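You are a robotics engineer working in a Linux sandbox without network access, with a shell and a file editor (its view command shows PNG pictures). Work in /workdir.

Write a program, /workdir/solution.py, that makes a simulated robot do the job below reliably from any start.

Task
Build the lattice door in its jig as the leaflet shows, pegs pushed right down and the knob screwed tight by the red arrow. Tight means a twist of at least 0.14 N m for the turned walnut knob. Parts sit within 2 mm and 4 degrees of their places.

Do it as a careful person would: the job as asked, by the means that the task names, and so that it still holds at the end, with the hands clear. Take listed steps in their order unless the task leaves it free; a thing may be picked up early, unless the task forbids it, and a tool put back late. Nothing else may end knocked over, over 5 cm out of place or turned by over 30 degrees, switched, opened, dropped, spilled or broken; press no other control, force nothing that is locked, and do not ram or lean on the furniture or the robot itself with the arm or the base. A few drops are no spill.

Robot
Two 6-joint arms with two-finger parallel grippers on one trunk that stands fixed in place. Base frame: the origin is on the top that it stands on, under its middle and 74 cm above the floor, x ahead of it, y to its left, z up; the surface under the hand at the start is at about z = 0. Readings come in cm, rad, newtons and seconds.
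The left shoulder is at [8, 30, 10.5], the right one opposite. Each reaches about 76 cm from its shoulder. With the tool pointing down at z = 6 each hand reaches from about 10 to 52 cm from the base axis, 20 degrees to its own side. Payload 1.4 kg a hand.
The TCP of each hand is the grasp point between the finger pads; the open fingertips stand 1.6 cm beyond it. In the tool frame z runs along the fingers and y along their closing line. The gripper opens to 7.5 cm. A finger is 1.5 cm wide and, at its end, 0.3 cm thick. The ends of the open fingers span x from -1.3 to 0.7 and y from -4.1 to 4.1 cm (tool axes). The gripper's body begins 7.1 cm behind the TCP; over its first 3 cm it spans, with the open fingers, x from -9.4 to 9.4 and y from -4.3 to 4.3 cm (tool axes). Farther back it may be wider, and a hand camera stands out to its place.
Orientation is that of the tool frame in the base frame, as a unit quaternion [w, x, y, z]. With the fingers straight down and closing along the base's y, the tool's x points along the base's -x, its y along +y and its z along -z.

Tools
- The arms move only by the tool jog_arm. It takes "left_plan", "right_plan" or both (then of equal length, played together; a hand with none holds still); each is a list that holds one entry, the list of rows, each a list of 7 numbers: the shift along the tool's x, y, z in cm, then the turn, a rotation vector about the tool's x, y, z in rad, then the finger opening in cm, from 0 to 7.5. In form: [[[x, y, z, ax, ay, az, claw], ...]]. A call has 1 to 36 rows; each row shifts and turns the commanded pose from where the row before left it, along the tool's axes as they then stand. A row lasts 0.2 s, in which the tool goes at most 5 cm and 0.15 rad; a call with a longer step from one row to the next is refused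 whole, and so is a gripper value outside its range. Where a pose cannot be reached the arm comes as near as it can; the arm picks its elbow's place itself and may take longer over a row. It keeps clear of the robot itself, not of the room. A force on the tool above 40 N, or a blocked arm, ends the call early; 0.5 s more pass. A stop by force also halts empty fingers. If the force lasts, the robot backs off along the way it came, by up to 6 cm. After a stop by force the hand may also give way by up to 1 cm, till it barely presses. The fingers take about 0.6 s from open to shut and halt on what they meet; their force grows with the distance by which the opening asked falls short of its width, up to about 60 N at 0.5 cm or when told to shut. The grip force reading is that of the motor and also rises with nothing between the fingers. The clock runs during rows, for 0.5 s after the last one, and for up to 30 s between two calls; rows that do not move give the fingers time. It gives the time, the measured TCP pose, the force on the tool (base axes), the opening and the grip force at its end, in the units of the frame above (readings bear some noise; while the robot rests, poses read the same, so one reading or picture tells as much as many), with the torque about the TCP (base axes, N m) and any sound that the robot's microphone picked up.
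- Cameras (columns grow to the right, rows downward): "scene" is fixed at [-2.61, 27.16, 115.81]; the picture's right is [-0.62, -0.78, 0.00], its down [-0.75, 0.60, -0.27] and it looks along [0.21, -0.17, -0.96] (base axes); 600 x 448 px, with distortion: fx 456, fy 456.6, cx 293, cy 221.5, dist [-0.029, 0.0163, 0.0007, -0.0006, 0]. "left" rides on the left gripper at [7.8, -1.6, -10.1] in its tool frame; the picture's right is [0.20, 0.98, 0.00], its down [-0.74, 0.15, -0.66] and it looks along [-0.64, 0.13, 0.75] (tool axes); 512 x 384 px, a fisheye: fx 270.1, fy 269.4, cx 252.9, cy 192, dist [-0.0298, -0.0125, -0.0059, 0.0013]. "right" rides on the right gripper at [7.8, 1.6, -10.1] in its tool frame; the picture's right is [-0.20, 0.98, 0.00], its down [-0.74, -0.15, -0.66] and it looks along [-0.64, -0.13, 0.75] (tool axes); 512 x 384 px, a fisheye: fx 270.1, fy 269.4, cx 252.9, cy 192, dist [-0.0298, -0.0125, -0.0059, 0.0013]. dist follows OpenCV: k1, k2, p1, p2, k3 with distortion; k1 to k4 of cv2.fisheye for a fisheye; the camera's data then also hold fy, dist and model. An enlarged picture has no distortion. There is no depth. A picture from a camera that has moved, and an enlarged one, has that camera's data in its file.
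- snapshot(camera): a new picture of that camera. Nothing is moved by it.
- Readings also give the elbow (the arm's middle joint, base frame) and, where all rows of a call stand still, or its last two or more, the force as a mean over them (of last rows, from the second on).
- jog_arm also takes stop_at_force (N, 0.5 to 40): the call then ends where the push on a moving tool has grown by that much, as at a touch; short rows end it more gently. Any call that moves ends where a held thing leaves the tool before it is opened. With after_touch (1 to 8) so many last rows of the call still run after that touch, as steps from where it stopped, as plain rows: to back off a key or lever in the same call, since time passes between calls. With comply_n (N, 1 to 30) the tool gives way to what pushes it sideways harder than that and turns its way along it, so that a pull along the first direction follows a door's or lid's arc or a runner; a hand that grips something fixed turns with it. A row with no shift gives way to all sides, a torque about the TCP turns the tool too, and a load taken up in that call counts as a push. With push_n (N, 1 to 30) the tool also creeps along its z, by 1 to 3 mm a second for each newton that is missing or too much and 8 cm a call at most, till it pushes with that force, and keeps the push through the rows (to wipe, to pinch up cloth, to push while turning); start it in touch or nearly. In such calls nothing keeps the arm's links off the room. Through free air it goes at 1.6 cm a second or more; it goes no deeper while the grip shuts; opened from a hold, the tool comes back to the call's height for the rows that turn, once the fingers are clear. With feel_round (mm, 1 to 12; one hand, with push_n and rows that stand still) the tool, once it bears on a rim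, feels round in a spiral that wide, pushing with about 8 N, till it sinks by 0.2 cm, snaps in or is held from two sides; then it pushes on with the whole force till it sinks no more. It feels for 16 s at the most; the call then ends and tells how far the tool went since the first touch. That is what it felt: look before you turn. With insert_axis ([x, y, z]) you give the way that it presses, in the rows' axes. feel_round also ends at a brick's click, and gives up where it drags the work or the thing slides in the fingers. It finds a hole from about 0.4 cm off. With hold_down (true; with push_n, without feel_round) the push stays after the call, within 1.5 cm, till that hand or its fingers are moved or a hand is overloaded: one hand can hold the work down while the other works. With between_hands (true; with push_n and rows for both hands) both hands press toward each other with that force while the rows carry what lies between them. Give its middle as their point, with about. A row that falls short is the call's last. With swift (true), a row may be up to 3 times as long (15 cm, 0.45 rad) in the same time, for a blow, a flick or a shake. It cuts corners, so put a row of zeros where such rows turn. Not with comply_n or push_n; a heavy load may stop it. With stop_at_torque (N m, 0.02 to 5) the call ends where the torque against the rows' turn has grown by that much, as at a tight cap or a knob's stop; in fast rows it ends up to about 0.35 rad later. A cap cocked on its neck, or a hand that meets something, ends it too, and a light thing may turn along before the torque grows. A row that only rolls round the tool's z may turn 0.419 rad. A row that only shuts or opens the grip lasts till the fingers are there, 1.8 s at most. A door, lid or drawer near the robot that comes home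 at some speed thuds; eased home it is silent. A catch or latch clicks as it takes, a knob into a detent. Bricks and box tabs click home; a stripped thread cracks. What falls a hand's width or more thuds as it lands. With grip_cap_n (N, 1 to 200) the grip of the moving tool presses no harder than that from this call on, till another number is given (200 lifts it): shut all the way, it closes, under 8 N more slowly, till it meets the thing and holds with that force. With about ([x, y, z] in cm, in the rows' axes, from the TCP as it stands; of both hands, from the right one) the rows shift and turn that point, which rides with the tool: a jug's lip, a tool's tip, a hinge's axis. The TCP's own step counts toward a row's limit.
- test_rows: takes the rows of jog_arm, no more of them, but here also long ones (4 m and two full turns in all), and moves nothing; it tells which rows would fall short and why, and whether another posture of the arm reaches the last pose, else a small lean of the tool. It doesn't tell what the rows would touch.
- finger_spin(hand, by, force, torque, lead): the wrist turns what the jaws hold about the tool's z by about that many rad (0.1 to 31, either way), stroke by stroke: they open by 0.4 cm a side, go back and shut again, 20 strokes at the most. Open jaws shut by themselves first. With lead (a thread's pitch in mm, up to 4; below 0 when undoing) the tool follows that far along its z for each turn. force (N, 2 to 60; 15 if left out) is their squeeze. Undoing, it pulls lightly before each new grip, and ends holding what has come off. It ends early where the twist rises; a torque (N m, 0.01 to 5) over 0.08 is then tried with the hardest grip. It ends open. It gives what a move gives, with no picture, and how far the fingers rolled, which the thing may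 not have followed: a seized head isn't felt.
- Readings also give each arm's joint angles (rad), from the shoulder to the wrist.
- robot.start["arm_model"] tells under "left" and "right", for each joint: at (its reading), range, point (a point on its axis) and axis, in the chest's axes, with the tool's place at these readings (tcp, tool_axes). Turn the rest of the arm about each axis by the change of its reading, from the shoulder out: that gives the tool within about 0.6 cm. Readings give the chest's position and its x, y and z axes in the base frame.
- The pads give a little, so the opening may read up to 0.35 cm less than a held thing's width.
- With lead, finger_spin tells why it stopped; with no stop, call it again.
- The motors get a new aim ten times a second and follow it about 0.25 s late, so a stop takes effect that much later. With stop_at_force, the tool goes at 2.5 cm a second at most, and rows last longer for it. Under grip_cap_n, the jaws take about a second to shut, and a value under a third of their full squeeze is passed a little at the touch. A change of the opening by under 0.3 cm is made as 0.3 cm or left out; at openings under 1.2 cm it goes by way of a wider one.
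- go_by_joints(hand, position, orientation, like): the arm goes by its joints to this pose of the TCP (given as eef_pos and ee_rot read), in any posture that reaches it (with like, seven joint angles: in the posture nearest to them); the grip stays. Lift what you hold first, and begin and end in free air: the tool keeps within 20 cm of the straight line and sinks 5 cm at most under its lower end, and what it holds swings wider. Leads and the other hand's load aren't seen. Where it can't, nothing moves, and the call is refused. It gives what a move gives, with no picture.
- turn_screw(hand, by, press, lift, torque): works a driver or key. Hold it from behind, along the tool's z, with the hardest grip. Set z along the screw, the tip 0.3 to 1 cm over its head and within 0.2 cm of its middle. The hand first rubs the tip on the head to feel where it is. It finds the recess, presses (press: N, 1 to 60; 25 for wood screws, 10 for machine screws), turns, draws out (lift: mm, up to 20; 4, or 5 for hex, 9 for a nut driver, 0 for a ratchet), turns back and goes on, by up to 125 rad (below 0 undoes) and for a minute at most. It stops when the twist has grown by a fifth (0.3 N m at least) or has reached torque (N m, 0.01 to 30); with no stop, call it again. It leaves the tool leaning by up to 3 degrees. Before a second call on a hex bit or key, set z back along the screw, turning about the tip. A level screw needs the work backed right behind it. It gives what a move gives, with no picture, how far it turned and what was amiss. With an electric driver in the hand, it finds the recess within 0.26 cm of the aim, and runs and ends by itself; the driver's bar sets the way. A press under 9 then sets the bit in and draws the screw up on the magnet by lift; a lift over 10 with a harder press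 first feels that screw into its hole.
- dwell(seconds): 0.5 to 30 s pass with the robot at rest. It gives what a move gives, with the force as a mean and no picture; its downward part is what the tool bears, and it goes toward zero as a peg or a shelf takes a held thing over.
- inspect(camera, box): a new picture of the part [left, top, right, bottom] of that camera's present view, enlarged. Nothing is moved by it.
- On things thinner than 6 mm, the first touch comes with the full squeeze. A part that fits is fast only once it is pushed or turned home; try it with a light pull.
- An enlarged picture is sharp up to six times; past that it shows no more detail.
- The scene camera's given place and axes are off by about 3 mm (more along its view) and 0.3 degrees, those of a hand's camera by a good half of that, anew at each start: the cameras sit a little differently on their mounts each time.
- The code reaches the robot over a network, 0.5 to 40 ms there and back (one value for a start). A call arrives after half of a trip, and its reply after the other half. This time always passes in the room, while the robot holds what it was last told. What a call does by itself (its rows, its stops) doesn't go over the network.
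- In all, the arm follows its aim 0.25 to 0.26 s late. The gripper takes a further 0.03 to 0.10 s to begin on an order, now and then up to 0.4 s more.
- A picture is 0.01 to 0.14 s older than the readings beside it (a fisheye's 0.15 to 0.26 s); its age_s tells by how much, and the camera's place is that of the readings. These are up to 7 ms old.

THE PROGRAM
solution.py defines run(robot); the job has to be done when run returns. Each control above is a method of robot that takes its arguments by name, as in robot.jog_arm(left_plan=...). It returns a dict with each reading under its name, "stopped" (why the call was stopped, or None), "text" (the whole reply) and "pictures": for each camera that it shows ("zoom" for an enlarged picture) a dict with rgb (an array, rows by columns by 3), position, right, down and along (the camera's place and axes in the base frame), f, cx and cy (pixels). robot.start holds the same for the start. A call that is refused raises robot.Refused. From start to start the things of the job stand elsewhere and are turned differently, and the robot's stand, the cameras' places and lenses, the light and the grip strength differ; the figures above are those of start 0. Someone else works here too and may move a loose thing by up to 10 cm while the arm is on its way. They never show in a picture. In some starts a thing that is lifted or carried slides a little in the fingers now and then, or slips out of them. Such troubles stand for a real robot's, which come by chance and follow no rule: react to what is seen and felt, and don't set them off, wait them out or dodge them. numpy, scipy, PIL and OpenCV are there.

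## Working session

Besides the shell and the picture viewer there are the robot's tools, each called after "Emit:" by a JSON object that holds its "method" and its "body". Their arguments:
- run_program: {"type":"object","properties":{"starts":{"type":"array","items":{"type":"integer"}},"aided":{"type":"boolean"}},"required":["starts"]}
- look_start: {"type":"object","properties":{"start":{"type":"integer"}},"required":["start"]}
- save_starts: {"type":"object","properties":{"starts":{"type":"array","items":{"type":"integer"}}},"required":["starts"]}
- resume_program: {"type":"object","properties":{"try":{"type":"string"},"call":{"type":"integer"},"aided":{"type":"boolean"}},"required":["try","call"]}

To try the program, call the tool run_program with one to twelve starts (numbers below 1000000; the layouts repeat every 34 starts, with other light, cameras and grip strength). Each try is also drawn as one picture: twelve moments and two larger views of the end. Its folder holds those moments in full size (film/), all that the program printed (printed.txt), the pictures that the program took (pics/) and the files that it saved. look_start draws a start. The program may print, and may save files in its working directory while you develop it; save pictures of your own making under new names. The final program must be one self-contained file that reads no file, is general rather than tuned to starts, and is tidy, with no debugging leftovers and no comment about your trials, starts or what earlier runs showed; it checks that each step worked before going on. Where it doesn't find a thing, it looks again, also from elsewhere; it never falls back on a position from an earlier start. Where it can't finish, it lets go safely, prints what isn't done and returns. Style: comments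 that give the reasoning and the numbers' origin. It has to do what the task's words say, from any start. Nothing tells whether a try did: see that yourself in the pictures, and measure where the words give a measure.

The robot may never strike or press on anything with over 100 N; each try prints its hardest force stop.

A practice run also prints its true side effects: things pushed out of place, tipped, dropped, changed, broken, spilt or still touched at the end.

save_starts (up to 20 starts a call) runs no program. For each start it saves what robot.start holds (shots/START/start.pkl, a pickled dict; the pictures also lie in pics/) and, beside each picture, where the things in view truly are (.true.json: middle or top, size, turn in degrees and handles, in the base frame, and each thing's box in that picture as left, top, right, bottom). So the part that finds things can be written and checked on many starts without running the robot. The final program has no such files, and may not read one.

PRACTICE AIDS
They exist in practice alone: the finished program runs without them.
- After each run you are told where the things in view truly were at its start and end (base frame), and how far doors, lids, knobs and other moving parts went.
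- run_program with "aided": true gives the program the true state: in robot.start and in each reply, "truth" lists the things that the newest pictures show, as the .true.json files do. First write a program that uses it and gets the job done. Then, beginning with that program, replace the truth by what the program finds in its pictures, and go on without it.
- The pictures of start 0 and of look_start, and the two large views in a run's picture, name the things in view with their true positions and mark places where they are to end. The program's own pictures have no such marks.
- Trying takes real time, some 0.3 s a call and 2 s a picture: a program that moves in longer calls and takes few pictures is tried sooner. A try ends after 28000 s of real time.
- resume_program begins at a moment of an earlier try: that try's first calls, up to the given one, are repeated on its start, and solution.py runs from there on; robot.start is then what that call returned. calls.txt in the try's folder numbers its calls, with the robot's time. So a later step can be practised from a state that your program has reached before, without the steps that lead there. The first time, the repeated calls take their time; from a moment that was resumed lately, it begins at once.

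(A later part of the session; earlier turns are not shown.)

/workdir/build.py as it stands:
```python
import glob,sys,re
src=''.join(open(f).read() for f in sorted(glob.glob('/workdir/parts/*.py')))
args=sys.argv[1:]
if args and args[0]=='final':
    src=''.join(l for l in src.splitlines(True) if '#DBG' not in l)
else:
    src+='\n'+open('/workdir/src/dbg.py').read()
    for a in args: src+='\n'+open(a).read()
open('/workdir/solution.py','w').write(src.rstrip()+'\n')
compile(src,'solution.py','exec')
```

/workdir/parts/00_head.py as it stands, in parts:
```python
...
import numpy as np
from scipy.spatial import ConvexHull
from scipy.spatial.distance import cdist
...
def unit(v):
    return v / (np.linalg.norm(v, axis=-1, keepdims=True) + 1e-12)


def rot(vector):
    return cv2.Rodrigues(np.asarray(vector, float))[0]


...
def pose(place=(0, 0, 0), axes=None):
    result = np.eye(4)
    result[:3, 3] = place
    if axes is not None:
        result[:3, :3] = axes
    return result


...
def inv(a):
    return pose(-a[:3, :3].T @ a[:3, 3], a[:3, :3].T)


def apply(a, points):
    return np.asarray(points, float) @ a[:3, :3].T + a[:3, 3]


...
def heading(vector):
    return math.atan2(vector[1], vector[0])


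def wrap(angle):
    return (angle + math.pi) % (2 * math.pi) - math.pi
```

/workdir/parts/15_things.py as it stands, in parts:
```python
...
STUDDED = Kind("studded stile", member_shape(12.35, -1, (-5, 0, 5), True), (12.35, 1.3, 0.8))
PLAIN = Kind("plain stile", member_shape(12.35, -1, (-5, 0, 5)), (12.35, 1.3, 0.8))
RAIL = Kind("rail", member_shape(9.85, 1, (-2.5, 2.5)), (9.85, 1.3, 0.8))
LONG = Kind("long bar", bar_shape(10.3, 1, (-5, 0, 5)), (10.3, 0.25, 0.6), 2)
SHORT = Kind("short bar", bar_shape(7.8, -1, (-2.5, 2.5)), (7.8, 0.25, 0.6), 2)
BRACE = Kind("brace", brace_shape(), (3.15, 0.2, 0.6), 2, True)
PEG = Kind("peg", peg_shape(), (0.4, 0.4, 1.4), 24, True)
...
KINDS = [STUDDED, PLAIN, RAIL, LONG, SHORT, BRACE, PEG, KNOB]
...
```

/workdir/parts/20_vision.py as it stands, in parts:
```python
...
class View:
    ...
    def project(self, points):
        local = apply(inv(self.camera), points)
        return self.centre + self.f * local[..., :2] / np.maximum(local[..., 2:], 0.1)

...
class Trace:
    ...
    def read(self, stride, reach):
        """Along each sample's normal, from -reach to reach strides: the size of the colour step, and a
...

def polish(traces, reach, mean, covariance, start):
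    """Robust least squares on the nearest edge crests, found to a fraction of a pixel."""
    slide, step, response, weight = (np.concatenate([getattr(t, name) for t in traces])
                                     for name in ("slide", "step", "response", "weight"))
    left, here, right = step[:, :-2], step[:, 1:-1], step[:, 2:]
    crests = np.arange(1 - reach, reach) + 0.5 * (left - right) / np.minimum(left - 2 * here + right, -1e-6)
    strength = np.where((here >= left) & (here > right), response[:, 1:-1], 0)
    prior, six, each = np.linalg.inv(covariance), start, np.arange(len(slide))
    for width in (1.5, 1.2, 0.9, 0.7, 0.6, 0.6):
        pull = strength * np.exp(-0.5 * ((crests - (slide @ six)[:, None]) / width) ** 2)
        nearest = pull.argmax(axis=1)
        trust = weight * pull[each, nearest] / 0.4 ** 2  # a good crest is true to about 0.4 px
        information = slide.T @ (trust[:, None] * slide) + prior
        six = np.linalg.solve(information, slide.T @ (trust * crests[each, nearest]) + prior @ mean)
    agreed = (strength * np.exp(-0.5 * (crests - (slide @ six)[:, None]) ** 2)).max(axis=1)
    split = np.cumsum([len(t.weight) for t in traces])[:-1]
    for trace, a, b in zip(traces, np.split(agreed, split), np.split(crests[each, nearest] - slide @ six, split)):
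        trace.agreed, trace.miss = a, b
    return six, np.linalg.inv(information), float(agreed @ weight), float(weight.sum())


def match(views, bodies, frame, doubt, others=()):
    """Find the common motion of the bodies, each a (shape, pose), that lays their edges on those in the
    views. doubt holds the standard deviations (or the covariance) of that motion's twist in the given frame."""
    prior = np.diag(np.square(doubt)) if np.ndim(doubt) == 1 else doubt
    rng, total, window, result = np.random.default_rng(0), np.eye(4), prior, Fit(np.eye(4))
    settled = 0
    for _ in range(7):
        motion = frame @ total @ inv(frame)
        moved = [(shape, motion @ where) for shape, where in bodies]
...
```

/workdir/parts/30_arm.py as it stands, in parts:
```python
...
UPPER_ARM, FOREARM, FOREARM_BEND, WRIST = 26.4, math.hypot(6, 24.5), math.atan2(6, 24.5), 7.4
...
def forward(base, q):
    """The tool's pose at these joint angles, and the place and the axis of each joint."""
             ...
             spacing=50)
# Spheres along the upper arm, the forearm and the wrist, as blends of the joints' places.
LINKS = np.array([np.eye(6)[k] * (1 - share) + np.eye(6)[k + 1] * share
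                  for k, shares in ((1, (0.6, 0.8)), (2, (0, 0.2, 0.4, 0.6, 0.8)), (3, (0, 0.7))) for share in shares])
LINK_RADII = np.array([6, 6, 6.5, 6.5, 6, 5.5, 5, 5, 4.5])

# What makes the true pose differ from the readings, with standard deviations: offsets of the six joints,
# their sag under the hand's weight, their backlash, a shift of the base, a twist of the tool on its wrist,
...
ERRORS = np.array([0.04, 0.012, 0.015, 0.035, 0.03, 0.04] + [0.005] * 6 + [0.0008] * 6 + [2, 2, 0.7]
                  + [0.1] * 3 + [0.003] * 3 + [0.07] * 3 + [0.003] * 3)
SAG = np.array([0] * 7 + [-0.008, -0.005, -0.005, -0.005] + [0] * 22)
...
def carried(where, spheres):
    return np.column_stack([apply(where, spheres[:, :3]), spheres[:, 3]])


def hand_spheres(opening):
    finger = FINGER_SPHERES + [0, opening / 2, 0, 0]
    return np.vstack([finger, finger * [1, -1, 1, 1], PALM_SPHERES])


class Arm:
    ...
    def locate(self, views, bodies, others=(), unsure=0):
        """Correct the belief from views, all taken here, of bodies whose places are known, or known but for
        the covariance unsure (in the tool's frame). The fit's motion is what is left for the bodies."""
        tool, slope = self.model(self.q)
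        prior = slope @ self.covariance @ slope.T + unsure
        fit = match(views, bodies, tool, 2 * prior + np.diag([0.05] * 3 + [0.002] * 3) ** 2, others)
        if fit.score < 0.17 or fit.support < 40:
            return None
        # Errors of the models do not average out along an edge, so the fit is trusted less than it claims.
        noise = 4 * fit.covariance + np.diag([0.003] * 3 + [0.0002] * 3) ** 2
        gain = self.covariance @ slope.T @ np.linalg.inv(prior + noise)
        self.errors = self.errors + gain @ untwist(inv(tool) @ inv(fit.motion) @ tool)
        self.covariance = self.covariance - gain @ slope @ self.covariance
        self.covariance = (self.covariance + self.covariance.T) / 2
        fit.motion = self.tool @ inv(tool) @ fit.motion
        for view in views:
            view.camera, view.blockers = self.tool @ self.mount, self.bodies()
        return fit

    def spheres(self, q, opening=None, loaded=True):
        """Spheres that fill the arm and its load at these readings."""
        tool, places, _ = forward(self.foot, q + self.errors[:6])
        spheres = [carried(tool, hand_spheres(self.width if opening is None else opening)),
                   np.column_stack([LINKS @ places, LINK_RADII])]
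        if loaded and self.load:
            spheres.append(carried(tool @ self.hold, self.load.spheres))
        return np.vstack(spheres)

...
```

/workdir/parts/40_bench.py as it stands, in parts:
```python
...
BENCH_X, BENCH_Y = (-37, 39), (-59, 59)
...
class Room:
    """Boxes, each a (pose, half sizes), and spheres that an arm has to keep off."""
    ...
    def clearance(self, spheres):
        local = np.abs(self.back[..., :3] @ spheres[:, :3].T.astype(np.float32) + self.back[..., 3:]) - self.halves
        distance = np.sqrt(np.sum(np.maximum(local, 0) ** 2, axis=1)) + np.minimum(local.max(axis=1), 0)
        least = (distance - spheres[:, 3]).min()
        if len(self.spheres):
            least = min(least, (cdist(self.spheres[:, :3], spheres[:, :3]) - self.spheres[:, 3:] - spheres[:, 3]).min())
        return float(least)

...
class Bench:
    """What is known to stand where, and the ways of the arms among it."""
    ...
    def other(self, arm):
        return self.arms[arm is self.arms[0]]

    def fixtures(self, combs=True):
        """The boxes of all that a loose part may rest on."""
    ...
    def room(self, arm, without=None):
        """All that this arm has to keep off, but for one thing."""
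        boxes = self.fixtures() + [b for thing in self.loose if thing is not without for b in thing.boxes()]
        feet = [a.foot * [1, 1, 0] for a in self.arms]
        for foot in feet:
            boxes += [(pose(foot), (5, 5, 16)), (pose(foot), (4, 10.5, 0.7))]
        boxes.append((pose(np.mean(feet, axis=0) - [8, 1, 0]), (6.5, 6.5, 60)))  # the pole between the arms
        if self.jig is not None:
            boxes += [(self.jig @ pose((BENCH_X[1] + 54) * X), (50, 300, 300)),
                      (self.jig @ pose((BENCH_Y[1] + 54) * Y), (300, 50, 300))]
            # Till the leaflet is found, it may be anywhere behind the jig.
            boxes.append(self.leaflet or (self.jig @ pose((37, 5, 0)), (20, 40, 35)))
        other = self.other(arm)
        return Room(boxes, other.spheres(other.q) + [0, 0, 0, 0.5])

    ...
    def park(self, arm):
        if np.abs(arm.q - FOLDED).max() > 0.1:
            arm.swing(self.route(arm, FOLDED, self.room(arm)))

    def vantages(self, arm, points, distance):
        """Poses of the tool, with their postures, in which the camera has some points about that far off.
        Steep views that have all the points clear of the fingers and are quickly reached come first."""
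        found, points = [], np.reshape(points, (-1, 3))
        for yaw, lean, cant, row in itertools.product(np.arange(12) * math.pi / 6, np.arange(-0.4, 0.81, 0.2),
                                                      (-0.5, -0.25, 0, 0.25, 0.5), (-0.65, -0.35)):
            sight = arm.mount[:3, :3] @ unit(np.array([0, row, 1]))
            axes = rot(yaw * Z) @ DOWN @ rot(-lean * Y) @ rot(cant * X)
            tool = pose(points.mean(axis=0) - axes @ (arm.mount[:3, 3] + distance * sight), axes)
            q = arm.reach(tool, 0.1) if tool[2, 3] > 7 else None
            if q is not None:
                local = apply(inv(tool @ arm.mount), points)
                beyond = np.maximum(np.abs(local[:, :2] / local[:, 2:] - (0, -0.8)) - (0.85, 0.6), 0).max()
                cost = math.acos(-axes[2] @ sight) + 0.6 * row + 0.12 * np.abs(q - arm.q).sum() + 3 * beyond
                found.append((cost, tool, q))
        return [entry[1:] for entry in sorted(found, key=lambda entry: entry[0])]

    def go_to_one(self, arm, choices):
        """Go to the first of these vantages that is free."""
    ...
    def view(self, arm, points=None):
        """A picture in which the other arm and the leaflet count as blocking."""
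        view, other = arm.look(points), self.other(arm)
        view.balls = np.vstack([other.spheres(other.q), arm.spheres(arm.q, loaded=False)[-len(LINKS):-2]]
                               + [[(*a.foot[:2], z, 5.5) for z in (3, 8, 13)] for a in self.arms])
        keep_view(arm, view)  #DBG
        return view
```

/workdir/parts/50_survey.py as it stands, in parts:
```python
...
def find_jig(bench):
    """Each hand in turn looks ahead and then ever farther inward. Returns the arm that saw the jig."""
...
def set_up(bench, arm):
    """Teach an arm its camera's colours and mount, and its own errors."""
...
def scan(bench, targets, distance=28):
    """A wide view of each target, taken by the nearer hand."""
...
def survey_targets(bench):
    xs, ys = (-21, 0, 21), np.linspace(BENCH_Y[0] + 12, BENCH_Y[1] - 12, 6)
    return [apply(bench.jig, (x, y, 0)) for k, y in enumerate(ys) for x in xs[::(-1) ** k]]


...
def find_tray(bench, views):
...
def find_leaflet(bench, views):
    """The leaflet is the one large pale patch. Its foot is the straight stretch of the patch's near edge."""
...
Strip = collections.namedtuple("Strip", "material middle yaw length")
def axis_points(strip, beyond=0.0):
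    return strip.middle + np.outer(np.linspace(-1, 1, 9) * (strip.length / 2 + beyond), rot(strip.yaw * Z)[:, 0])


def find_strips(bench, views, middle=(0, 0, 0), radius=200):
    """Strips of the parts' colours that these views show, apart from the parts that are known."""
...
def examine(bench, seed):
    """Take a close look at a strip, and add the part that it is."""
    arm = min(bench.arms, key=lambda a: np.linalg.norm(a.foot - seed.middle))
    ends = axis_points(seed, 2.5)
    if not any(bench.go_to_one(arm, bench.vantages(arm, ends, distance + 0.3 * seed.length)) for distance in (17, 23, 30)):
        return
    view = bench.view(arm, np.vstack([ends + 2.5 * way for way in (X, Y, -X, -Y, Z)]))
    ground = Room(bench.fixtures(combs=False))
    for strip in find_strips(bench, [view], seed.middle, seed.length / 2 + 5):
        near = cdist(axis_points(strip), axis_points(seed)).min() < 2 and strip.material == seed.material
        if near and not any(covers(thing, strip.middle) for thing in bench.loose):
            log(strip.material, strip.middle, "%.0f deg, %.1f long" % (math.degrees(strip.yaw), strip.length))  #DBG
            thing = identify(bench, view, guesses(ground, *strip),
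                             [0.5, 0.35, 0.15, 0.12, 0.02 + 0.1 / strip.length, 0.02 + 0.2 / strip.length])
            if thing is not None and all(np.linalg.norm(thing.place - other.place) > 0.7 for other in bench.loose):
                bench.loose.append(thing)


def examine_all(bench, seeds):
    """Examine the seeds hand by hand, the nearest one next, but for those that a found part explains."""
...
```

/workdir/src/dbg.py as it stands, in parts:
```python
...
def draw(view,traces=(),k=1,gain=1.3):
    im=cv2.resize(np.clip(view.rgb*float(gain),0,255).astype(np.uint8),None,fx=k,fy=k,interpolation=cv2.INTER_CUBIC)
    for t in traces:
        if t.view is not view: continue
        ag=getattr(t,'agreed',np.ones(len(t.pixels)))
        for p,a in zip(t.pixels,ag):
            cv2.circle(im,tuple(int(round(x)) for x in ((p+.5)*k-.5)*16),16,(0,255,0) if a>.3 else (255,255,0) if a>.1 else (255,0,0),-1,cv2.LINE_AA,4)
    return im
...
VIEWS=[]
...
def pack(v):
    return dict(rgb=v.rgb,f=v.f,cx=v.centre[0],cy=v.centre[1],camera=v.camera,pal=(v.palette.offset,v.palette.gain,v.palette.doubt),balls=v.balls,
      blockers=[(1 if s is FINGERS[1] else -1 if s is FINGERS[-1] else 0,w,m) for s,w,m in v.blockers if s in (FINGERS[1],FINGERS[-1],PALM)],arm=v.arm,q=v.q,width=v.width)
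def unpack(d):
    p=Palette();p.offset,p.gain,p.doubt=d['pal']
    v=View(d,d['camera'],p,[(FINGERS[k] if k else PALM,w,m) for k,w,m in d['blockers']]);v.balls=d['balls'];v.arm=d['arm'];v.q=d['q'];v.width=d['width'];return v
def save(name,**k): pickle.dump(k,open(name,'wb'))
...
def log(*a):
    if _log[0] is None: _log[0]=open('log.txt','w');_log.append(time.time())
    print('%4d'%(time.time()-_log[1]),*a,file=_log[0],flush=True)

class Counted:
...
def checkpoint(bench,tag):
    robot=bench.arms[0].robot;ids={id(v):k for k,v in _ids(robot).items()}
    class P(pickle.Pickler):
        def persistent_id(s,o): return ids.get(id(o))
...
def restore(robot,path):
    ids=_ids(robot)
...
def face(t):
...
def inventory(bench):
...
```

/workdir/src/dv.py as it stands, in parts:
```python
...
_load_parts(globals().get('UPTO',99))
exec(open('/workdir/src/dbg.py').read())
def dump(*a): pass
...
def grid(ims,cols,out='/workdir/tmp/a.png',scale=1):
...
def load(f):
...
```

View /workdir/tmp/a.png

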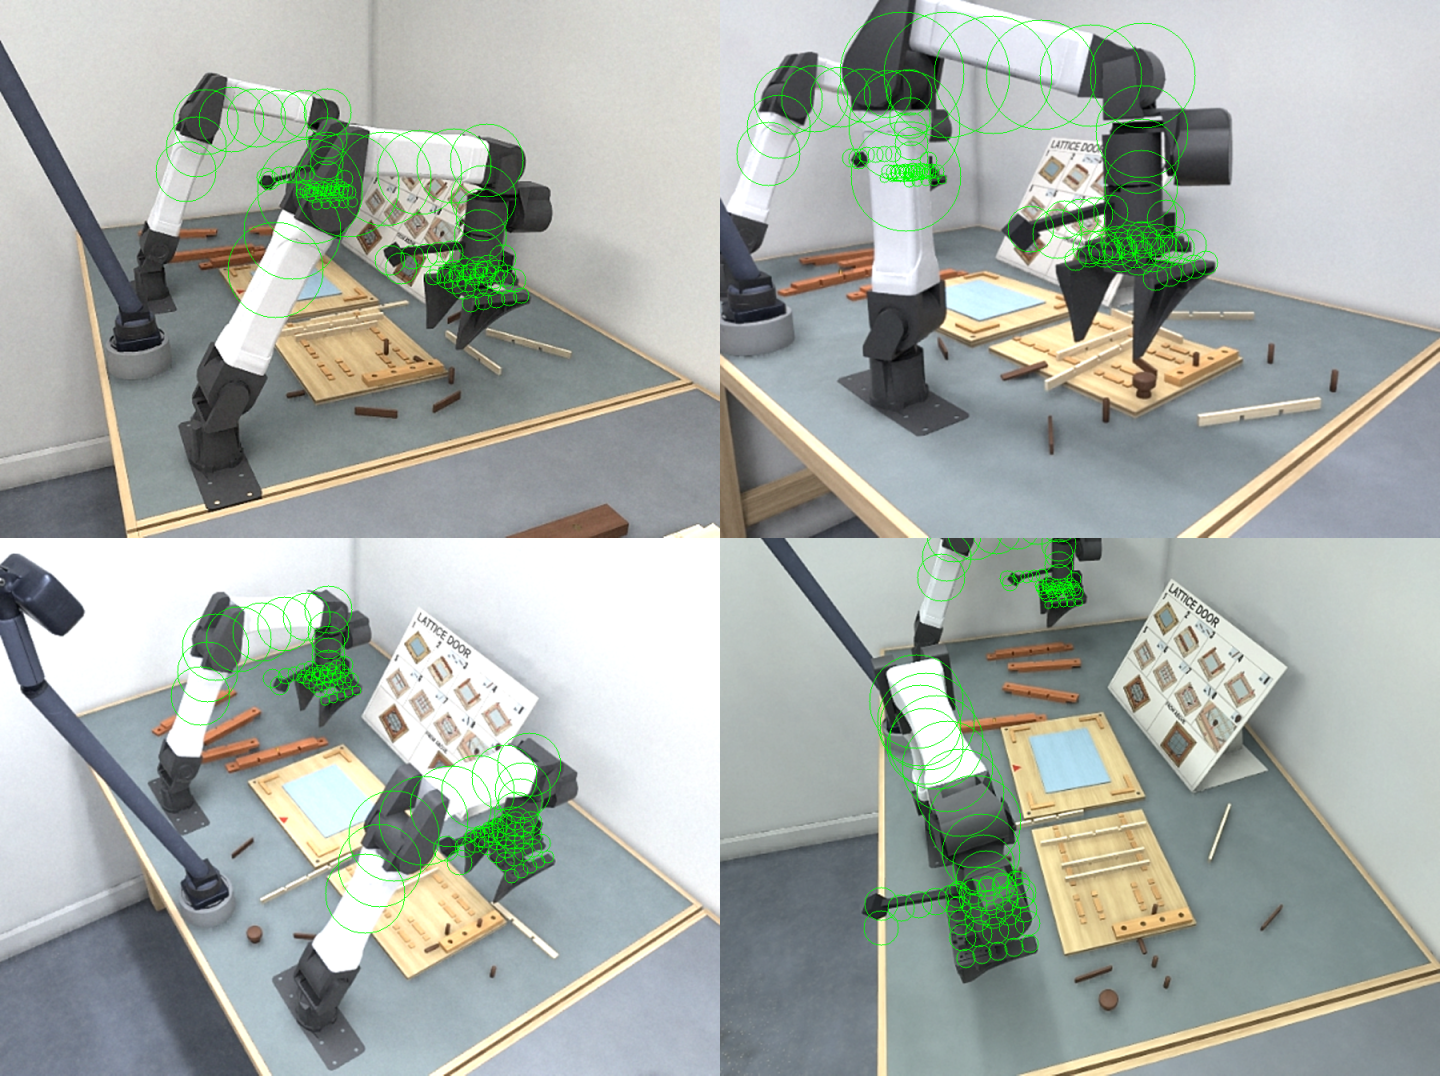

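```bash
cd /workdir; python3 - <<'E'
p='parts/30_arm.py';s=open(p).read()
a=s.index('# Spheres along the upper arm');b=s.index('# What makes the true pose')
s=s[:a]+'''

def link_spheres(places, axes):
    """Spheres along the upper arm, the forearm, which starts 6 cm above the elbow, and the wrist with its motor."""
    _, shoulder, elbow, wrist, hand, _ = places
    knee = elbow + 6 * unit(rot((FOREARM_BEND - math.pi / 2) * axes[1]) @ (wrist - elbow))
    centres = [np.linspace(shoulder, elbow, 6)[3:], np.linspace(knee, wrist, 7), hand, hand - 5.5 * axes[4]]
    return np.column_stack([np.vstack(centres), [5.5, 5.5, 6] + [5] * 7 + [4.5, 4.2]])


'''+s[b:]
s=s.replace('''        tool, places, _ = forward(self.foot, q + self.errors[:6])
        spheres = [carried(tool, hand_spheres(self.width if opening is None else opening)),
                   np.column_stack([LINKS @ places, LINK_RADII])]
''','''        tool, places, axes = forward(self.foot, q + self.errors[:6])
        spheres = [carried(tool, hand_spheres(self.width if opening is None else opening)), link_spheres(places, axes)]
''')
s=s.replace('''        # Errors of the models do not average out along an edge, so the fit is trusted less than it claims.
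        noise = 4 * fit.covariance + np.diag([0.003] * 3 + [0.0002] * 3) ** 2
''','''        noise = fit.covariance + np.diag([0.003] * 3 + [0.0002] * 3) ** 2
''')
s=s.replace("+ [0.1] * 3 + [0.003] * 3 + [0.07] * 3 + [0.003] * 3)","+ [0.1] * 3 + [0.003] * 3 + [0.09] * 3 + [0.004] * 3)")
open(p,'w').write(s)

p='parts/40_bench.py';s=open(p).read()
s=s.replace("arm.spheres(arm.q, loaded=False)[-len(LINKS):-2]]","link_spheres(*forward(arm.foot, arm.q)[1:])[:-4]]")
s=s.replace('''    def vantages(self, arm, points, distance):
        """Poses of the tool, with their postures, in which the camera has some points about that far off.
        Steep views that have all the points clear of the fingers and are quickly reached come first."""
''','''    def vantages(self, arm, points, distance, sides=(Z,)):
        """Poses of the tool, with their postures, in which the camera has some points about that far off.
        Views from near one of the sides that have all points clear of the fingers come first."""
''')
s=s.replace('''                cost = math.acos(-axes[2] @ sight) + 0.6 * row''','''                askew = math.acos(min(1.0, np.max(-np.array(sides) @ axes @ sight)))
                cost = askew * len(sides) + 0.6 * row''')
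open(p,'w').write(s)

p='parts/20_vision.py';s=open(p).read()
a=s.index('def polish(');b=s.index('def match(')
s=s[:a]+'''def polish(traces, reach, mean, covariance, start):
    """Robust least squares on the nearest edge crests, found to a fraction of a pixel. Blur makes dark things
    look slimmer and bright ones stouter, so a seventh unknown lets the whole outline swell."""
    slide, step, response, weight, outline = (np.concatenate([getattr(t, name) for t in traces])
                                              for name in ("slide", "step", "response", "weight", "outline"))
    left, here, right = step[:, :-2], step[:, 1:-1], step[:, 2:]
    crests = np.arange(1 - reach, reach) + 0.5 * (left - right) / np.minimum(left - 2 * here + right, -1e-6)
    strength = np.where((here >= left) & (here > right), response[:, 1:-1], 0)
    slide, mean, found = np.column_stack([slide, outline]), np.append(mean, 0), np.append(start, 0)
    prior, each = block_diag(np.linalg.inv(covariance), 1 / 0.3 ** 2), np.arange(len(slide))
    for width in (1.5, 1.2, 0.9, 0.7, 0.6, 0.6):
        pull = strength * np.exp(-0.5 * ((crests - (slide @ found)[:, None]) / width) ** 2)
        nearest = pull.argmax(axis=1)
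        # A good crest is true to 0.4 px; twice that allows for errors that do not average out along an edge.
        trust = weight * pull[each, nearest] / 0.8 ** 2
        information = slide.T @ (trust[:, None] * slide) + prior
        found = np.linalg.solve(information, slide.T @ (trust * crests[each, nearest]) + prior @ mean)
    agreed = (strength * np.exp(-0.5 * (crests - (slide @ found)[:, None]) ** 2)).max(axis=1)
    for trace, share in zip(traces, np.split(agreed, np.cumsum([len(t.weight) for t in traces])[:-1])):
        trace.agreed = share
    for trace, b in zip(traces, np.split(crests[each, nearest] - slide @ found, np.cumsum([len(t.weight) for t in traces])[:-1])): trace.miss, trace.swell = b, found[6]  #DBG
    return found[:6], np.linalg.inv(information)[:6, :6], float(agreed @ weight), float(weight.sum())


'''+s[b:]
open(p,'w').write(s)
p='parts/00_head.py';s=open(p).read()
s=s.replace("from scipy.spatial import ConvexHull","from scipy.linalg import block_diag\nfrom scipy.spatial import ConvexHull")
open(p,'w').write(s)

p='parts/50_survey.py';s=open(p).read()
s=s.replace('''    if not any(bench.go_to_one(arm, bench.vantages(arm, ends, distance + 0.3 * seed.length)) for distance in (17, 23, 30)):
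        return
''','''    # From half a radian to the side, notches show as gaps and a standing peg differs from a lying one.
    sides = [rot(seed.yaw * Z) @ rot(slant * X) @ Z for slant in (-0.55, 0.55)]
    if not any(bench.go_to_one(arm, bench.vantages(arm, ends, distance + 0.3 * seed.length, sides)) for distance in (17, 23, 30)):
        return
''')
s=s.replace('''    ground = Room(bench.fixtures(combs=False))
    for strip in find_strips(bench, [view]''','''    view.seed = seed  #DBG
    ground = Room(bench.fixtures(combs=False))
    for strip in find_strips(bench, [view]''')
open(p,'w').write(s)
p='src/dbg.py';s=open(p).read()
s=s.replace("arm=v.arm,q=v.q,width=v.width)","arm=v.arm,q=v.q,width=v.width,seed=tuple(getattr(v,'seed',())))").replace("v.width=d['width'];","v.width=d['width'];v.seed=d.get('seed');")
open(p,'w').write(s)
E
cat > src/t18.py <<'E'
exec(open('/workdir/src/dv.py').read())
b=restore(None,'runs/016_start0/cp_112.pkl');a=b.arms[1]
q=np.array([1.306,0.606,1.004,1.51,1.34-1.5708,-0.258])
for s5 in (1,-1):
  for s6 in (1,-1):
    qq=q*[1,1,1,1,s5,s6];T=forward(a.base,qq)[0];S=a.spheres(qq);print(T[:3,3],b.room(a).clearance(S),(apply(inv(b.jig),S[:,:3])[:,1]+S[:,3]).max())
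E
python3 src/t18.py
cat > src/e5.py <<'E'
def run(robot):
    robot=Counted(robot)
    bench=Bench(robot)
    first=find_jig(bench)
    for arm in (first,bench.other(first)): set_up(bench,arm)
    views=scan(bench,survey_targets(bench))
    find_tray(bench,views);find_leaflet(bench,views)
    seeds=list(find_strips(bench,views));log(len(seeds),'seeds')
    examine_all(bench,seeds)
    inventory(bench)
    for arm in bench.arms: bench.park(arm)
    checkpoint(bench,'surveyed')
    save('scan.pkl',views=[pack(v) for v in VIEWS],scan=[v.number for v in views],jig=bench.jig,tray=bench.tray,leaflet=bench.leaflet)
E
python3 build.py src/e5.py
```

```text
[13.332 67.399 13.302] 0.2772491455078123 62.72275191291181
[11.22  67.961 13.816] 0.2772491455078123 62.72275191291181
[20.672 65.398 13.816] 0.2772491455078123 62.72275191291181
[18.566 65.98  13.302] 0.2772491455078123 62.72275191291181
```

```bash
cd /workdir; python3 - <<'E'
p='parts/40_bench.py';s=open(p).read()
s=s.replace("(BENCH_X[1] + 54)","(BENCH_X[1] + 52)").replace("(BENCH_Y[1] + 54)","(BENCH_Y[1] + 51.5)")
open(p,'w').write(s)
E
python3 build.py src/e5.py
```

```text
(no output)
```

Emit:
{"method": "run_program", "body": {"starts": [0,1,3,8,15,22], "aided": true}}

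```text
start 0: the program ran to its end; ended at 202 s after 113 calls; force stops 0; side effects: none; picture: runs/018_start0/film.png
truly, at the start (base frame, cm): studded cherry stile middle [29.1, 36.9, 1.2], turned 4.0 degrees; cherry door rail middle [26.5, 51.0, 0.8], turned -175.0 degrees; plain cherry stile middle [36.3, 42.4, 0.8], turned -180.0 degrees; cherry door rail middle [26.8, 62.9, 0.8], turned -19.0 degrees; long lattice bar middle [49.7, 3.9, 0.6], turned -101.0 degrees; long lattice bar middle [33.5, -5.5, 1.5], turned 0.0 degrees; short lattice bar middle [33.5, -8.5, 1.5], turned 0.0 degrees; short lattice bar middle [14.1, -26.5, 0.6], turned 97.0 degrees; short lattice bar middle [33.5, -14.5, 1.5], turned 0.0 degrees; pointed walnut brace middle [45.6, -33.4, 0.6], turned -42.0 degrees; walnut peg middle [27.8, -22.0, 2.3], turned 179.0 degrees; pointed walnut brace middle [60.0, -17.2, 0.6], turned -79.0 degrees; walnut peg middle [27.7, -37.5, 1.4], turned -71.0 degrees; pointed walnut brace middle [46.6, -17.0, 0.2], turned 117.0 degrees; walnut peg middle [39.1, -26.5, 2.3], turned -90.0 degrees; pointed walnut brace middle [20.6, -34.0, 0.6], turned -42.0 degrees
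truly, at the end (base frame, cm): studded cherry stile middle [29.1, 36.9, 1.2], turned 4.0 degrees; cherry door rail middle [26.5, 51.0, 0.8], turned -175.0 degrees; plain cherry stile middle [36.3, 42.4, 0.8], turned -180.0 degrees; cherry door rail middle [26.8, 62.9, 0.8], turned -19.0 degrees; long lattice bar middle [49.7, 3.9, 0.6], turned -101.0 degrees; long lattice bar middle [33.5, -5.5, 1.5], turned 0.0 degrees; short lattice bar middle [33.5, -8.5, 1.5], turned 0.0 degrees; short lattice bar middle [14.1, -26.5, 0.6], turned 97.0 degrees; short lattice bar middle [33.5, -14.5, 1.5], turned 0.0 degrees; pointed walnut brace middle [45.6, -33.4, 0.6], turned -42.0 degrees; walnut peg middle [27.8, -22.0, 2.3], turned 179.0 degrees; pointed walnut brace middle [60.0, -17.2, 0.6], turned -79.0 degrees; walnut peg middle [27.7, -37.5, 1.4], turned -71.0 degrees; pointed walnut brace middle [46.6, -17.0, 0.2], turned 117.0 degrees; walnut peg middle [39.1, -26.5, 2.3], turned -90.0 degrees; pointed walnut brace middle [20.6, -34.0, 0.6], turned -42.0 degrees

start 1: the program ran to its end; ended at 206 s after 112 calls; force stops 0; side effects: none; picture: runs/018_start1/film.png
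truly, at the start (base frame, cm): studded cherry stile middle [33.9, 31.1, 1.2], turned -1.0 degrees; cherry door rail middle [35.8, 44.0, 0.8], turned 176.0 degrees; plain cherry stile middle [34.1, 36.9, 0.8], turned -7.0 degrees; cherry door rail middle [22.6, 57.8, 0.8], turned 65.0 degrees; long lattice bar middle [58.0, -19.5, 0.6], turned -112.0 degrees; long lattice bar middle [14.1, -3.2, 0.6], turned -62.0 degrees; short lattice bar middle [30.2, -39.7, 1.1], turned -82.0 degrees; short lattice bar middle [33.5, -16.5, 1.5], turned 0.0 degrees; short lattice bar middle [44.2, -15.2, 1.5], turned 84.0 degrees; pointed walnut brace middle [29.3, -13.6, 1.5], turned -180.0 degrees; walnut peg middle [33.1, -26.9, 2.3], turned -8.0 degrees; pointed walnut brace middle [28.3, -27.3, 1.5], turned 0.0 degrees; walnut peg middle [35.8, -31.5, 2.3], turned -90.0 degrees; pointed walnut brace middle [35.0, -21.3, 1.5], turned 178.0 degrees; walnut peg middle [50.9, -36.1, 1.4], turned -74.0 degrees; pointed walnut brace middle [18.8, -41.4, 0.6], turned 144.0 degrees
truly, at the end (base frame, cm): studded cherry stile middle [33.9, 31.1, 1.2], turned -1.0 degrees; cherry door rail middle [36.8, 50.1, 0.8], turned 169.0 degrees; plain cherry stile middle [34.1, 36.9, 0.8], turned -7.0 degrees; cherry door rail middle [22.6, 57.8, 0.8], turned 65.0 degrees; long lattice bar middle [58.0, -19.5, 0.6], turned -112.0 degrees; long lattice bar middle [14.1, -3.2, 0.6], turned -62.0 degrees; short lattice bar middle [30.2, -39.7, 1.1], turned -82.0 degrees; short lattice bar middle [33.5, -16.5, 1.5], turned 0.0 degrees; short lattice bar middle [44.2, -15.2, 1.5], turned 84.0 degrees; pointed walnut brace middle [29.3, -13.6, 1.5], turned -180.0 degrees; walnut peg middle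 [33.1, -26.9, 2.3], turned -8.0 degrees; pointed walnut brace middle [28.3, -27.3, 1.5], turned 0.0 degrees; walnut peg middle [35.8, -31.5, 2.3], turned -90.0 degrees; pointed walnut brace middle [35.0, -21.3, 1.5], turned 178.0 degrees; walnut peg middle [50.9, -36.1, 1.4], turned -74.0 degrees; pointed walnut brace middle [18.8, -41.4, 0.6], turned 144.0 degrees

start 3: the program ran to its end; ended at 203 s after 108 calls; force stops 0; side effects: none; picture: runs/018_start3/film.png
truly, at the start (base frame, cm): studded cherry stile middle [32.0, 32.6, 1.2], turned 173.0 degrees; cherry door rail middle [20.0, 40.0, 0.8], turned -9.0 degrees; plain cherry stile middle [22.5, 58.7, 0.8], turned 15.0 degrees; cherry door rail middle [26.0, 47.8, 0.8], turned 13.0 degrees; long lattice bar middle [19.0, -4.2, 0.6], turned 2.0 degrees; long lattice bar middle [33.5, -10.5, 1.5], turned 0.0 degrees; short lattice bar middle [46.5, -35.5, 0.3], turned -85.0 degrees; short lattice bar middle [33.5, -16.5, 1.5], turned 0.0 degrees; short lattice bar middle [60.1, -15.3, 0.6], turned -5.0 degrees; pointed walnut brace middle [56.5, -21.7, 0.6], turned 54.0 degrees; walnut peg middle [29.2, -30.5, 1.3], turned 86.0 degrees; pointed walnut brace middle [12.6, -16.6, 0.6], turned -39.0 degrees; walnut peg middle [33.6, -29.3, 2.3], turned 105.0 degrees; pointed walnut brace middle [11.9, 9.7, 0.6], turned 20.0 degrees; walnut peg middle [39.1, -31.5, 2.3], turned -90.0 degrees; pointed walnut brace middle [33.1, -8.0, 1.5], turned -167.0 degrees
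truly, at the end (base frame, cm): studded cherry stile middle [32.0, 32.6, 1.2], turned 173.0 degrees; cherry door rail middle [20.0, 40.0, 0.8], turned -9.0 degrees; plain cherry stile middle [22.5, 58.7, 0.8], turned 15.0 degrees; cherry door rail middle [26.0, 47.8, 0.8], turned 13.0 degrees; long lattice bar middle [19.0, -4.2, 0.6], turned 2.0 degrees; long lattice bar middle [33.5, -10.5, 1.5], turned 0.0 degrees; short lattice bar middle [46.5, -35.5, 0.3], turned -85.0 degrees; short lattice bar middle [33.5, -16.5, 1.5], turned 0.0 degrees; short lattice bar middle [60.1, -15.3, 0.6], turned -5.0 degrees; pointed walnut brace middle [56.5, -21.7, 0.6], turned 54.0 degrees; walnut peg middle [29.2, -30.5, 1.3], turned 86.0 degrees; pointed walnut brace middle [12.6, -16.6, 0.6], turned -39.0 degrees; walnut peg middle [33.6, -29.3, 2.3], turned 105.0 degrees; walnut peg middle [39.1, -31.5, 2.3], turned -90.0 degrees; pointed walnut brace middle [33.1, -8.0, 1.5], turned -167.0 degrees; walnut peg middle [35.2, -40.1, 1.4], turned 60.0 degrees

start 8: the program ran to its end; ended at 195 s after 102 calls; force stops 0; side effects: none; picture: runs/018_start8/film.png
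truly, at the start (base frame, cm): studded cherry stile middle [24.4, 31.6, 1.2], turned 4.0 degrees; cherry door rail middle [26.9, 43.9, 0.8], turned -175.0 degrees; plain cherry stile middle [35.7, 38.1, 0.8], turned 1.0 degrees; cherry door rail middle [28.6, 59.6, 0.8], turned 180.0 degrees; long lattice bar middle [26.6, -3.5, 0.6], turned 1.0 degrees; long lattice bar middle [33.5, -10.5, 1.5], turned 0.0 degrees; short lattice bar middle [33.5, -13.5, 1.5], turned 0.0 degrees; short lattice bar middle [29.2, -21.7, 1.5], turned 180.0 degrees; short lattice bar middle [33.5, -19.5, 1.5], turned 0.0 degrees; pointed walnut brace middle [53.8, -28.0, 0.6], turned 40.0 degrees; walnut peg middle [27.0, -34.4, 0.4], turned -174.0 degrees; pointed walnut brace middle [37.8, -37.4, 0.2], turned 3.0 degrees; walnut peg middle [35.8, -31.5, 2.3], turned -90.0 degrees; pointed walnut brace middle [16.2, -10.8, 0.6], turned 165.0 degrees; walnut peg middle [38.8, -34.4, 0.4], turned 172.0 degrees; pointed walnut brace middle [56.3, -7.0, 0.6], turned -145.0 degrees
truly, at the end (base frame, cm): studded cherry stile middle [24.4, 31.6, 1.2], turned 4.0 degrees; cherry door rail middle [26.9, 43.9, 0.8], turned -175.0 degrees; plain cherry stile middle [35.7, 38.1, 0.8], turned 1.0 degrees; cherry door rail middle [28.6, 59.6, 0.8], turned 180.0 degrees; long lattice bar middle [26.6, -3.5, 0.6], turned 1.0 degrees; long lattice bar middle [33.5, -10.5, 1.5], turned 0.0 degrees; short lattice bar middle [33.5, -13.5, 1.5], turned 0.0 degrees; short lattice bar middle [29.2, -21.7, 1.5], turned 180.0 degrees; short lattice bar middle [33.5, -19.5, 1.5], turned 0.0 degrees; pointed walnut brace middle [53.8, -28.0, 0.6], turned 40.0 degrees; walnut peg middle [27.0, -34.4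, 0.4], turned -174.0 degrees; pointed walnut brace middle [37.8, -37.4, 0.2], turned 3.0 degrees; walnut peg middle [35.8, -31.5, 2.3], turned -90.0 degrees; pointed walnut brace middle [16.2, -10.8, 0.6], turned 165.0 degrees; walnut peg middle [38.8, -34.4, 0.4], turned 172.0 degrees; pointed walnut brace middle [56.3, -7.0, 0.6], turned -145.0 degrees

start 15: the program ran to its end; ended at 214 s after 116 calls; force stops 0; side effects: none; picture: runs/018_start15/film.png
truly, at the start (base frame, cm): studded cherry stile middle [28.3, 41.7, 1.2], turned -1.0 degrees; cherry door rail middle [38.0, 52.8, 0.8], turned -179.0 degrees; plain cherry stile middle [23.8, 47.0, 0.8], turned -4.0 degrees; cherry door rail middle [41.5, 66.2, 0.8], turned -159.0 degrees; long lattice bar middle [53.1, -4.3, 0.6], turned 75.0 degrees; long lattice bar middle [33.5, -0.5, 1.5], turned 0.0 degrees; short lattice bar middle [33.0, -14.5, 1.5], turned -114.0 degrees; short lattice bar middle [37.7, 5.0, 1.2], turned 11.0 degrees; short lattice bar middle [48.1, -29.0, 1.1], turned -63.0 degrees; pointed walnut brace middle [11.7, 14.5, 0.6], turned 149.0 degrees; walnut peg middle [14.2, -28.4, 1.4], turned -65.0 degrees; pointed walnut brace middle [16.7, -17.5, 0.6], turned -162.0 degrees; walnut peg middle [40.1, -25.0, 1.4], turned 69.0 degrees; pointed walnut brace middle [45.6, -10.6, 0.8], turned -49.0 degrees; walnut peg middle [39.1, -21.5, 2.3], turned -90.0 degrees; pointed walnut brace middle [36.9, -32.8, 0.6], turned 124.0 degrees
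truly, at the end (base frame, cm): studded cherry stile middle [28.3, 41.7, 1.2], turned -1.0 degrees; cherry door rail middle [38.0, 52.8, 0.8], turned -179.0 degrees; plain cherry stile middle [23.8, 47.0, 0.8], turned -4.0 degrees; cherry door rail middle [41.5, 66.2, 0.8], turned -159.0 degrees; long lattice bar middle [53.1, -4.3, 0.6], turned 75.0 degrees; long lattice bar middle [33.5, -0.5, 1.5], turned 0.0 degrees; short lattice bar middle [33.0, -14.5, 1.5], turned -114.0 degrees; short lattice bar middle [37.7, 5.0, 1.2], turned 11.0 degrees; short lattice bar middle [48.1, -29.0, 1.1], turned -63.0 degrees; pointed walnut brace middle [11.7, 14.5, 0.6], turned 149.0 degrees; walnut peg middle [14.2, -28.4, 1.4], turned -65.0 degrees; pointed walnut brace middle [16.7, -17.5, 0.6], turned -162.0 degrees; walnut peg middle [40.1, -25.0, 1.4], turned 69.0 degrees; pointed walnut brace middle [45.6, -10.6, 0.8], turned -49.0 degrees; walnut peg middle [39.1, -21.5, 2.3], turned -90.0 degrees; pointed walnut brace middle [36.9, -32.8, 0.6], turned 124.0 degrees

start 22: the program ran to its end; ended at 208 s after 114 calls; force stops 0; side effects: none; picture: runs/018_start22/film.png
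truly, at the start (base frame, cm): studded cherry stile middle [30.6, 42.6, 1.2], turned 3.0 degrees; cherry door rail middle [17.9, 67.7, 0.8], turned -20.0 degrees; plain cherry stile middle [22.8, 49.2, 0.8], turned -2.0 degrees; cherry door rail middle [44.6, 60.0, 0.8], turned -14.0 degrees; long lattice bar middle [41.9, 5.3, 0.3], turned 2.0 degrees; long lattice bar middle [33.5, -0.5, 1.5], turned 0.0 degrees; short lattice bar middle [33.5, -3.5, 1.5], turned 0.0 degrees; short lattice bar middle [62.7, -19.1, 0.6], turned -59.0 degrees; short lattice bar middle [52.1, -18.1, 0.6], turned 93.0 degrees; pointed walnut brace middle [29.3, -29.1, 0.6], turned -32.0 degrees; walnut peg middle [20.4, -19.4, 0.4], turned 90.0 degrees; pointed walnut brace middle [40.2, -30.5, 0.6], turned -160.0 degrees; walnut peg middle [44.0, -25.2, 1.4], turned -114.0 degrees; pointed walnut brace middle [57.5, -4.4, 0.6], turned -156.0 degrees; walnut peg middle [38.1, -13.9, 2.3], turned -160.0 degrees; walnut peg middle [41.9, -18.7, 1.3], turned -167.0 degrees
truly, at the end (base frame, cm): studded cherry stile middle [30.6, 42.6, 1.2], turned 3.0 degrees; cherry door rail middle [17.9, 67.7, 0.8], turned -20.0 degrees; plain cherry stile middle [22.8, 49.2, 0.8], turned -2.0 degrees; cherry door rail middle [44.6, 60.0, 0.8], turned -14.0 degrees; long lattice bar middle [41.9, 5.3, 0.3], turned 2.0 degrees; long lattice bar middle [33.5, -0.5, 1.5], turned 0.0 degrees; short lattice bar middle [33.5, -3.5, 1.5], turned 0.0 degrees; short lattice bar middle [62.7, -19.1, 0.6], turned -59.0 degrees; short lattice bar middle [52.1, -18.1, 0.6], turned 93.0 degrees; pointed walnut brace middle [29.3, -29.1, 0.6], turned -32.0 degrees; walnut peg middle [20.4, -19.4, 0.4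], turned 90.0 degrees; pointed walnut brace middle [40.2, -30.5, 0.6], turned -160.0 degrees; walnut peg middle [44.0, -25.2, 1.4], turned -114.0 degrees; pointed walnut brace middle [57.5, -4.4, 0.6], turned -156.0 degrees; walnut peg middle [38.1, -13.9, 2.3], turned -160.0 degrees; pointed walnut brace middle [14.3, -1.1, 0.6], turned -4.0 degrees
```

```bash
cd /workdir; python3 - <<'E'
p='parts/50_survey.py';s=open(p).read()
s=s.replace('''    view.seed = seed  #DBG
    ground = Room''','''    view.seed = seed  #DBG
    make_out(bench, view, seed)


def make_out(bench, view, seed):
    """Add the parts that this view shows at a seed."""
    ground = Room''')
open(p,'w').write(s)
E
cat > src/t19.py <<'E'
exec(open('/workdir/src/dv.py').read())
NAME={'studded cherry stile':STUDDED,'plain cherry stile':PLAIN,'cherry door rail':RAIL,'long lattice bar':LONG,'short lattice bar':SHORT,'pointed walnut brace':BRACE,'walnut peg':PEG}
def truth(s):
    T={}
    for f in sorted(glob.glob(f'/workdir/shots/{s%34}/**/*.true.json',recursive=True)):
        for t in json.load(open(f))['things']: T[tuple(t['centre'])]=t
    return list(T.values())
def compare(loose,s):
    T=truth(s);A=np.array([t.place for t in loose]);B=np.array([t['centre'] for t in T]);M=np.eye(4)
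    for lim in (4,2,1,.7):
        D=cdist(apply(M,A)[:,:2],B[:,:2]);i=D.argmin(0);ok=D.min(0)<lim;a,b=A[i[ok]]*[1,1,0],B[ok]*[1,1,0]
        z=np.vdot((a-a.mean(0))@[1,1j,0],(b-b.mean(0))@[1,1j,0]);R=rot(np.angle(z)*Z);M=pose(b.mean(0)-R@a.mean(0),R)
    D=cdist(apply(M,A)[:,:2],B[:,:2]);out=[];used=set();errs=[]
    for j,t in enumerate(T):
        i=D[:,j].argmin();k=NAME[t['name']]
        if D[i,j]>3: out.append('MISS %s%s'%(k.name,t['centre']));continue
        used.add(i);m=loose[i];up=m.pose[2,:3];f=face(m)
        want='z' if t['tilt']<45 or t['tilt']>135 else 'xy'
        e=apply(M,m.place)-B[j]+(.4*Z if k is STUDDED else 0);errs.append(e)
        dy=math.degrees(wrap(heading((M@m.pose)[:3,0])-math.radians(t['yaw'])))
        if m.kind is not k or f[1] not in want or (f=='-z' and k not in(BRACE,PEG)) or np.abs(e).max()>.45 or (k.half[1]==1.3 and abs(dy)>20 and 0):
            out.append('%s%s tilt%d as %s%s e%s'%(k.name,t['centre'],t['tilt'],m.kind.name,f,np.round(e,1)))
    out+=['+%s%s%s'%(m.kind.name[:4],face(m),np.round(m.place,1)) for i,m in enumerate(loose) if i not in used]
    print(s,[sum(t.kind is k for t in loose) for k in KINDS],'rms',np.sqrt(np.mean(np.square(errs),0)),'\n     '+'\n     '.join(out))
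if __name__=='__main__':
    redo=sys.argv[1]=='redo';log=lambda *a:None
    for r in sys.argv[2:]:
        s=int(r.split('start')[1].strip('/'));b=restore(None,sorted(glob.glob(r+'/cp_*'))[0])
        if redo:
            d=load(r+'/scan.pkl');b.loose=[];ims=[]
            def dump(tag,view,fit): ims.append(draw(view,fit.traces))
            for v in d['views']:
                if v.seed:
                    n=len(ims);make_out(b,v,Strip(*v.seed))
                    if n==len(ims):
                        im=draw(v);[cv2.circle(im,tuple(p.astype(int).tolist()),3,(255,0,255),1) for p in v.project(axis_points(Strip(*v.seed)))];ims.append(im)
            grid(ims,5,'tmp/id%d.png'%s,.6)
        compare(b.loose,s)
E
python3 src/t19.py no runs/018*; grep STOP runs/018*/log.txt
```

```text
0 [1, 1, 2, 3, 2, 4, 4, 1] rms [0.284 0.642 0.228] 
     long bar[49.7, 3.9, 0.6] tilt0 as long bar+z e[0.5 0.2 0. ]
     short bar[14.1, -26.5, 0.6] tilt0 as long bar-z e[ 0.9 -2.5 -0. ]
     brace[46.6, -17.0, 0.2] tilt90 as brace+y e[ 0.2 -0.1 -0.5]
     +knob+z[ 24.3 -25.7   1.8]
     +peg+z[ 39.9 -20.8   2.1]
1 [1, 1, 2, 2, 3, 4, 4, 0] rms [0.109 0.173 0.195] 
     long bar[58.0, -19.5, 0.6] tilt0 as long bar+z e[-0.1  0.1 -0.5]
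     +peg+z[ 51.6 -27.5   1.2]
15 [1, 1, 2, 2, 3, 4, 3, 1] rms [0.274 0.239 0.262] 
     short bar[33.0, -14.5, 1.5] tilt0 as short bar-y e[ 0.9 -0.5  0.4]
     short bar[48.1, -29.0, 1.1] tilt7 as short bar+z e[-0.1 -0.1 -0.5]
     brace[45.6, -10.6, 0.8] tilt102 as brace+y e[ 0.2  0.1 -0.5]
     brace[36.9, -32.8, 0.6] tilt0 as brace+z e[-0.1 -0.2 -0.5]
     +knob+z[ 10.4 -12.    1.2]
22 [1, 1, 2, 1, 4, 4, 4, 1] rms [0.667 0.167 0.303] 
     long bar[41.9, 5.3, 0.3] tilt90 as short bar+y e[ 2.6  0.  -0.1]
     short bar[52.1, -18.1, 0.6] tilt0 as short bar+z e[-0.1 -0.3 -0.7]
     brace[40.2, -30.5, 0.6] tilt0 as brace+z e[ 0.  -0.2 -0.5]
     brace[57.5, -4.4, 0.6] tilt0 as brace+z e[-0.   0.1 -0.5]
     +brac+z[12.6 -0.5  0.7]
     +knob+z[  7.6 -18.    1.3]
3 [0, 2, 2, 2, 3, 4, 4, 1] rms [0.139 0.337 0.216] 
     studded stile[32.0, 32.6, 1.2] tilt0 as plain stile+z e[ 0.1  0.4 -0.1]
     rail[26.0, 47.8, 0.8] tilt0 as rail+z e[-0.3  0.5  0.1]
     short bar[60.1, -15.3, 0.6] tilt0 as short bar+z e[ 0.1 -0.1 -0.5]
     brace[56.5, -21.7, 0.6] tilt0 as brace+z e[ 0.1 -0.5 -0.5]
     peg[39.1, -31.5, 2.3] tilt0 as peg+z e[-0.  -0.6  0. ]
     +peg+z[ 31.1 -40.6   1.3]
     +knob+z[ 1.7 -9.8  1.4]
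8 [2, 0, 2, 2, 4, 4, 4, 1] rms [0.589 0.227 0.217] 
     plain stile[35.7, 38.1, 0.8] tilt0 as studded stile+z e[ 0.   0.3 -0. ]
     long bar[33.5, -10.5, 1.5] tilt0 as short bar-z e[-2.2  0.1 -0.1]
     brace[53.8, -28.0, 0.6] tilt0 as brace+z e[-0.  -0.3 -0.6]
     +knob+z[ 16.1 -34.3   1.2]
     +peg+z[ 43.1 -26.9   2.2]
     +long+y[22.4  6.9  0.2]
```

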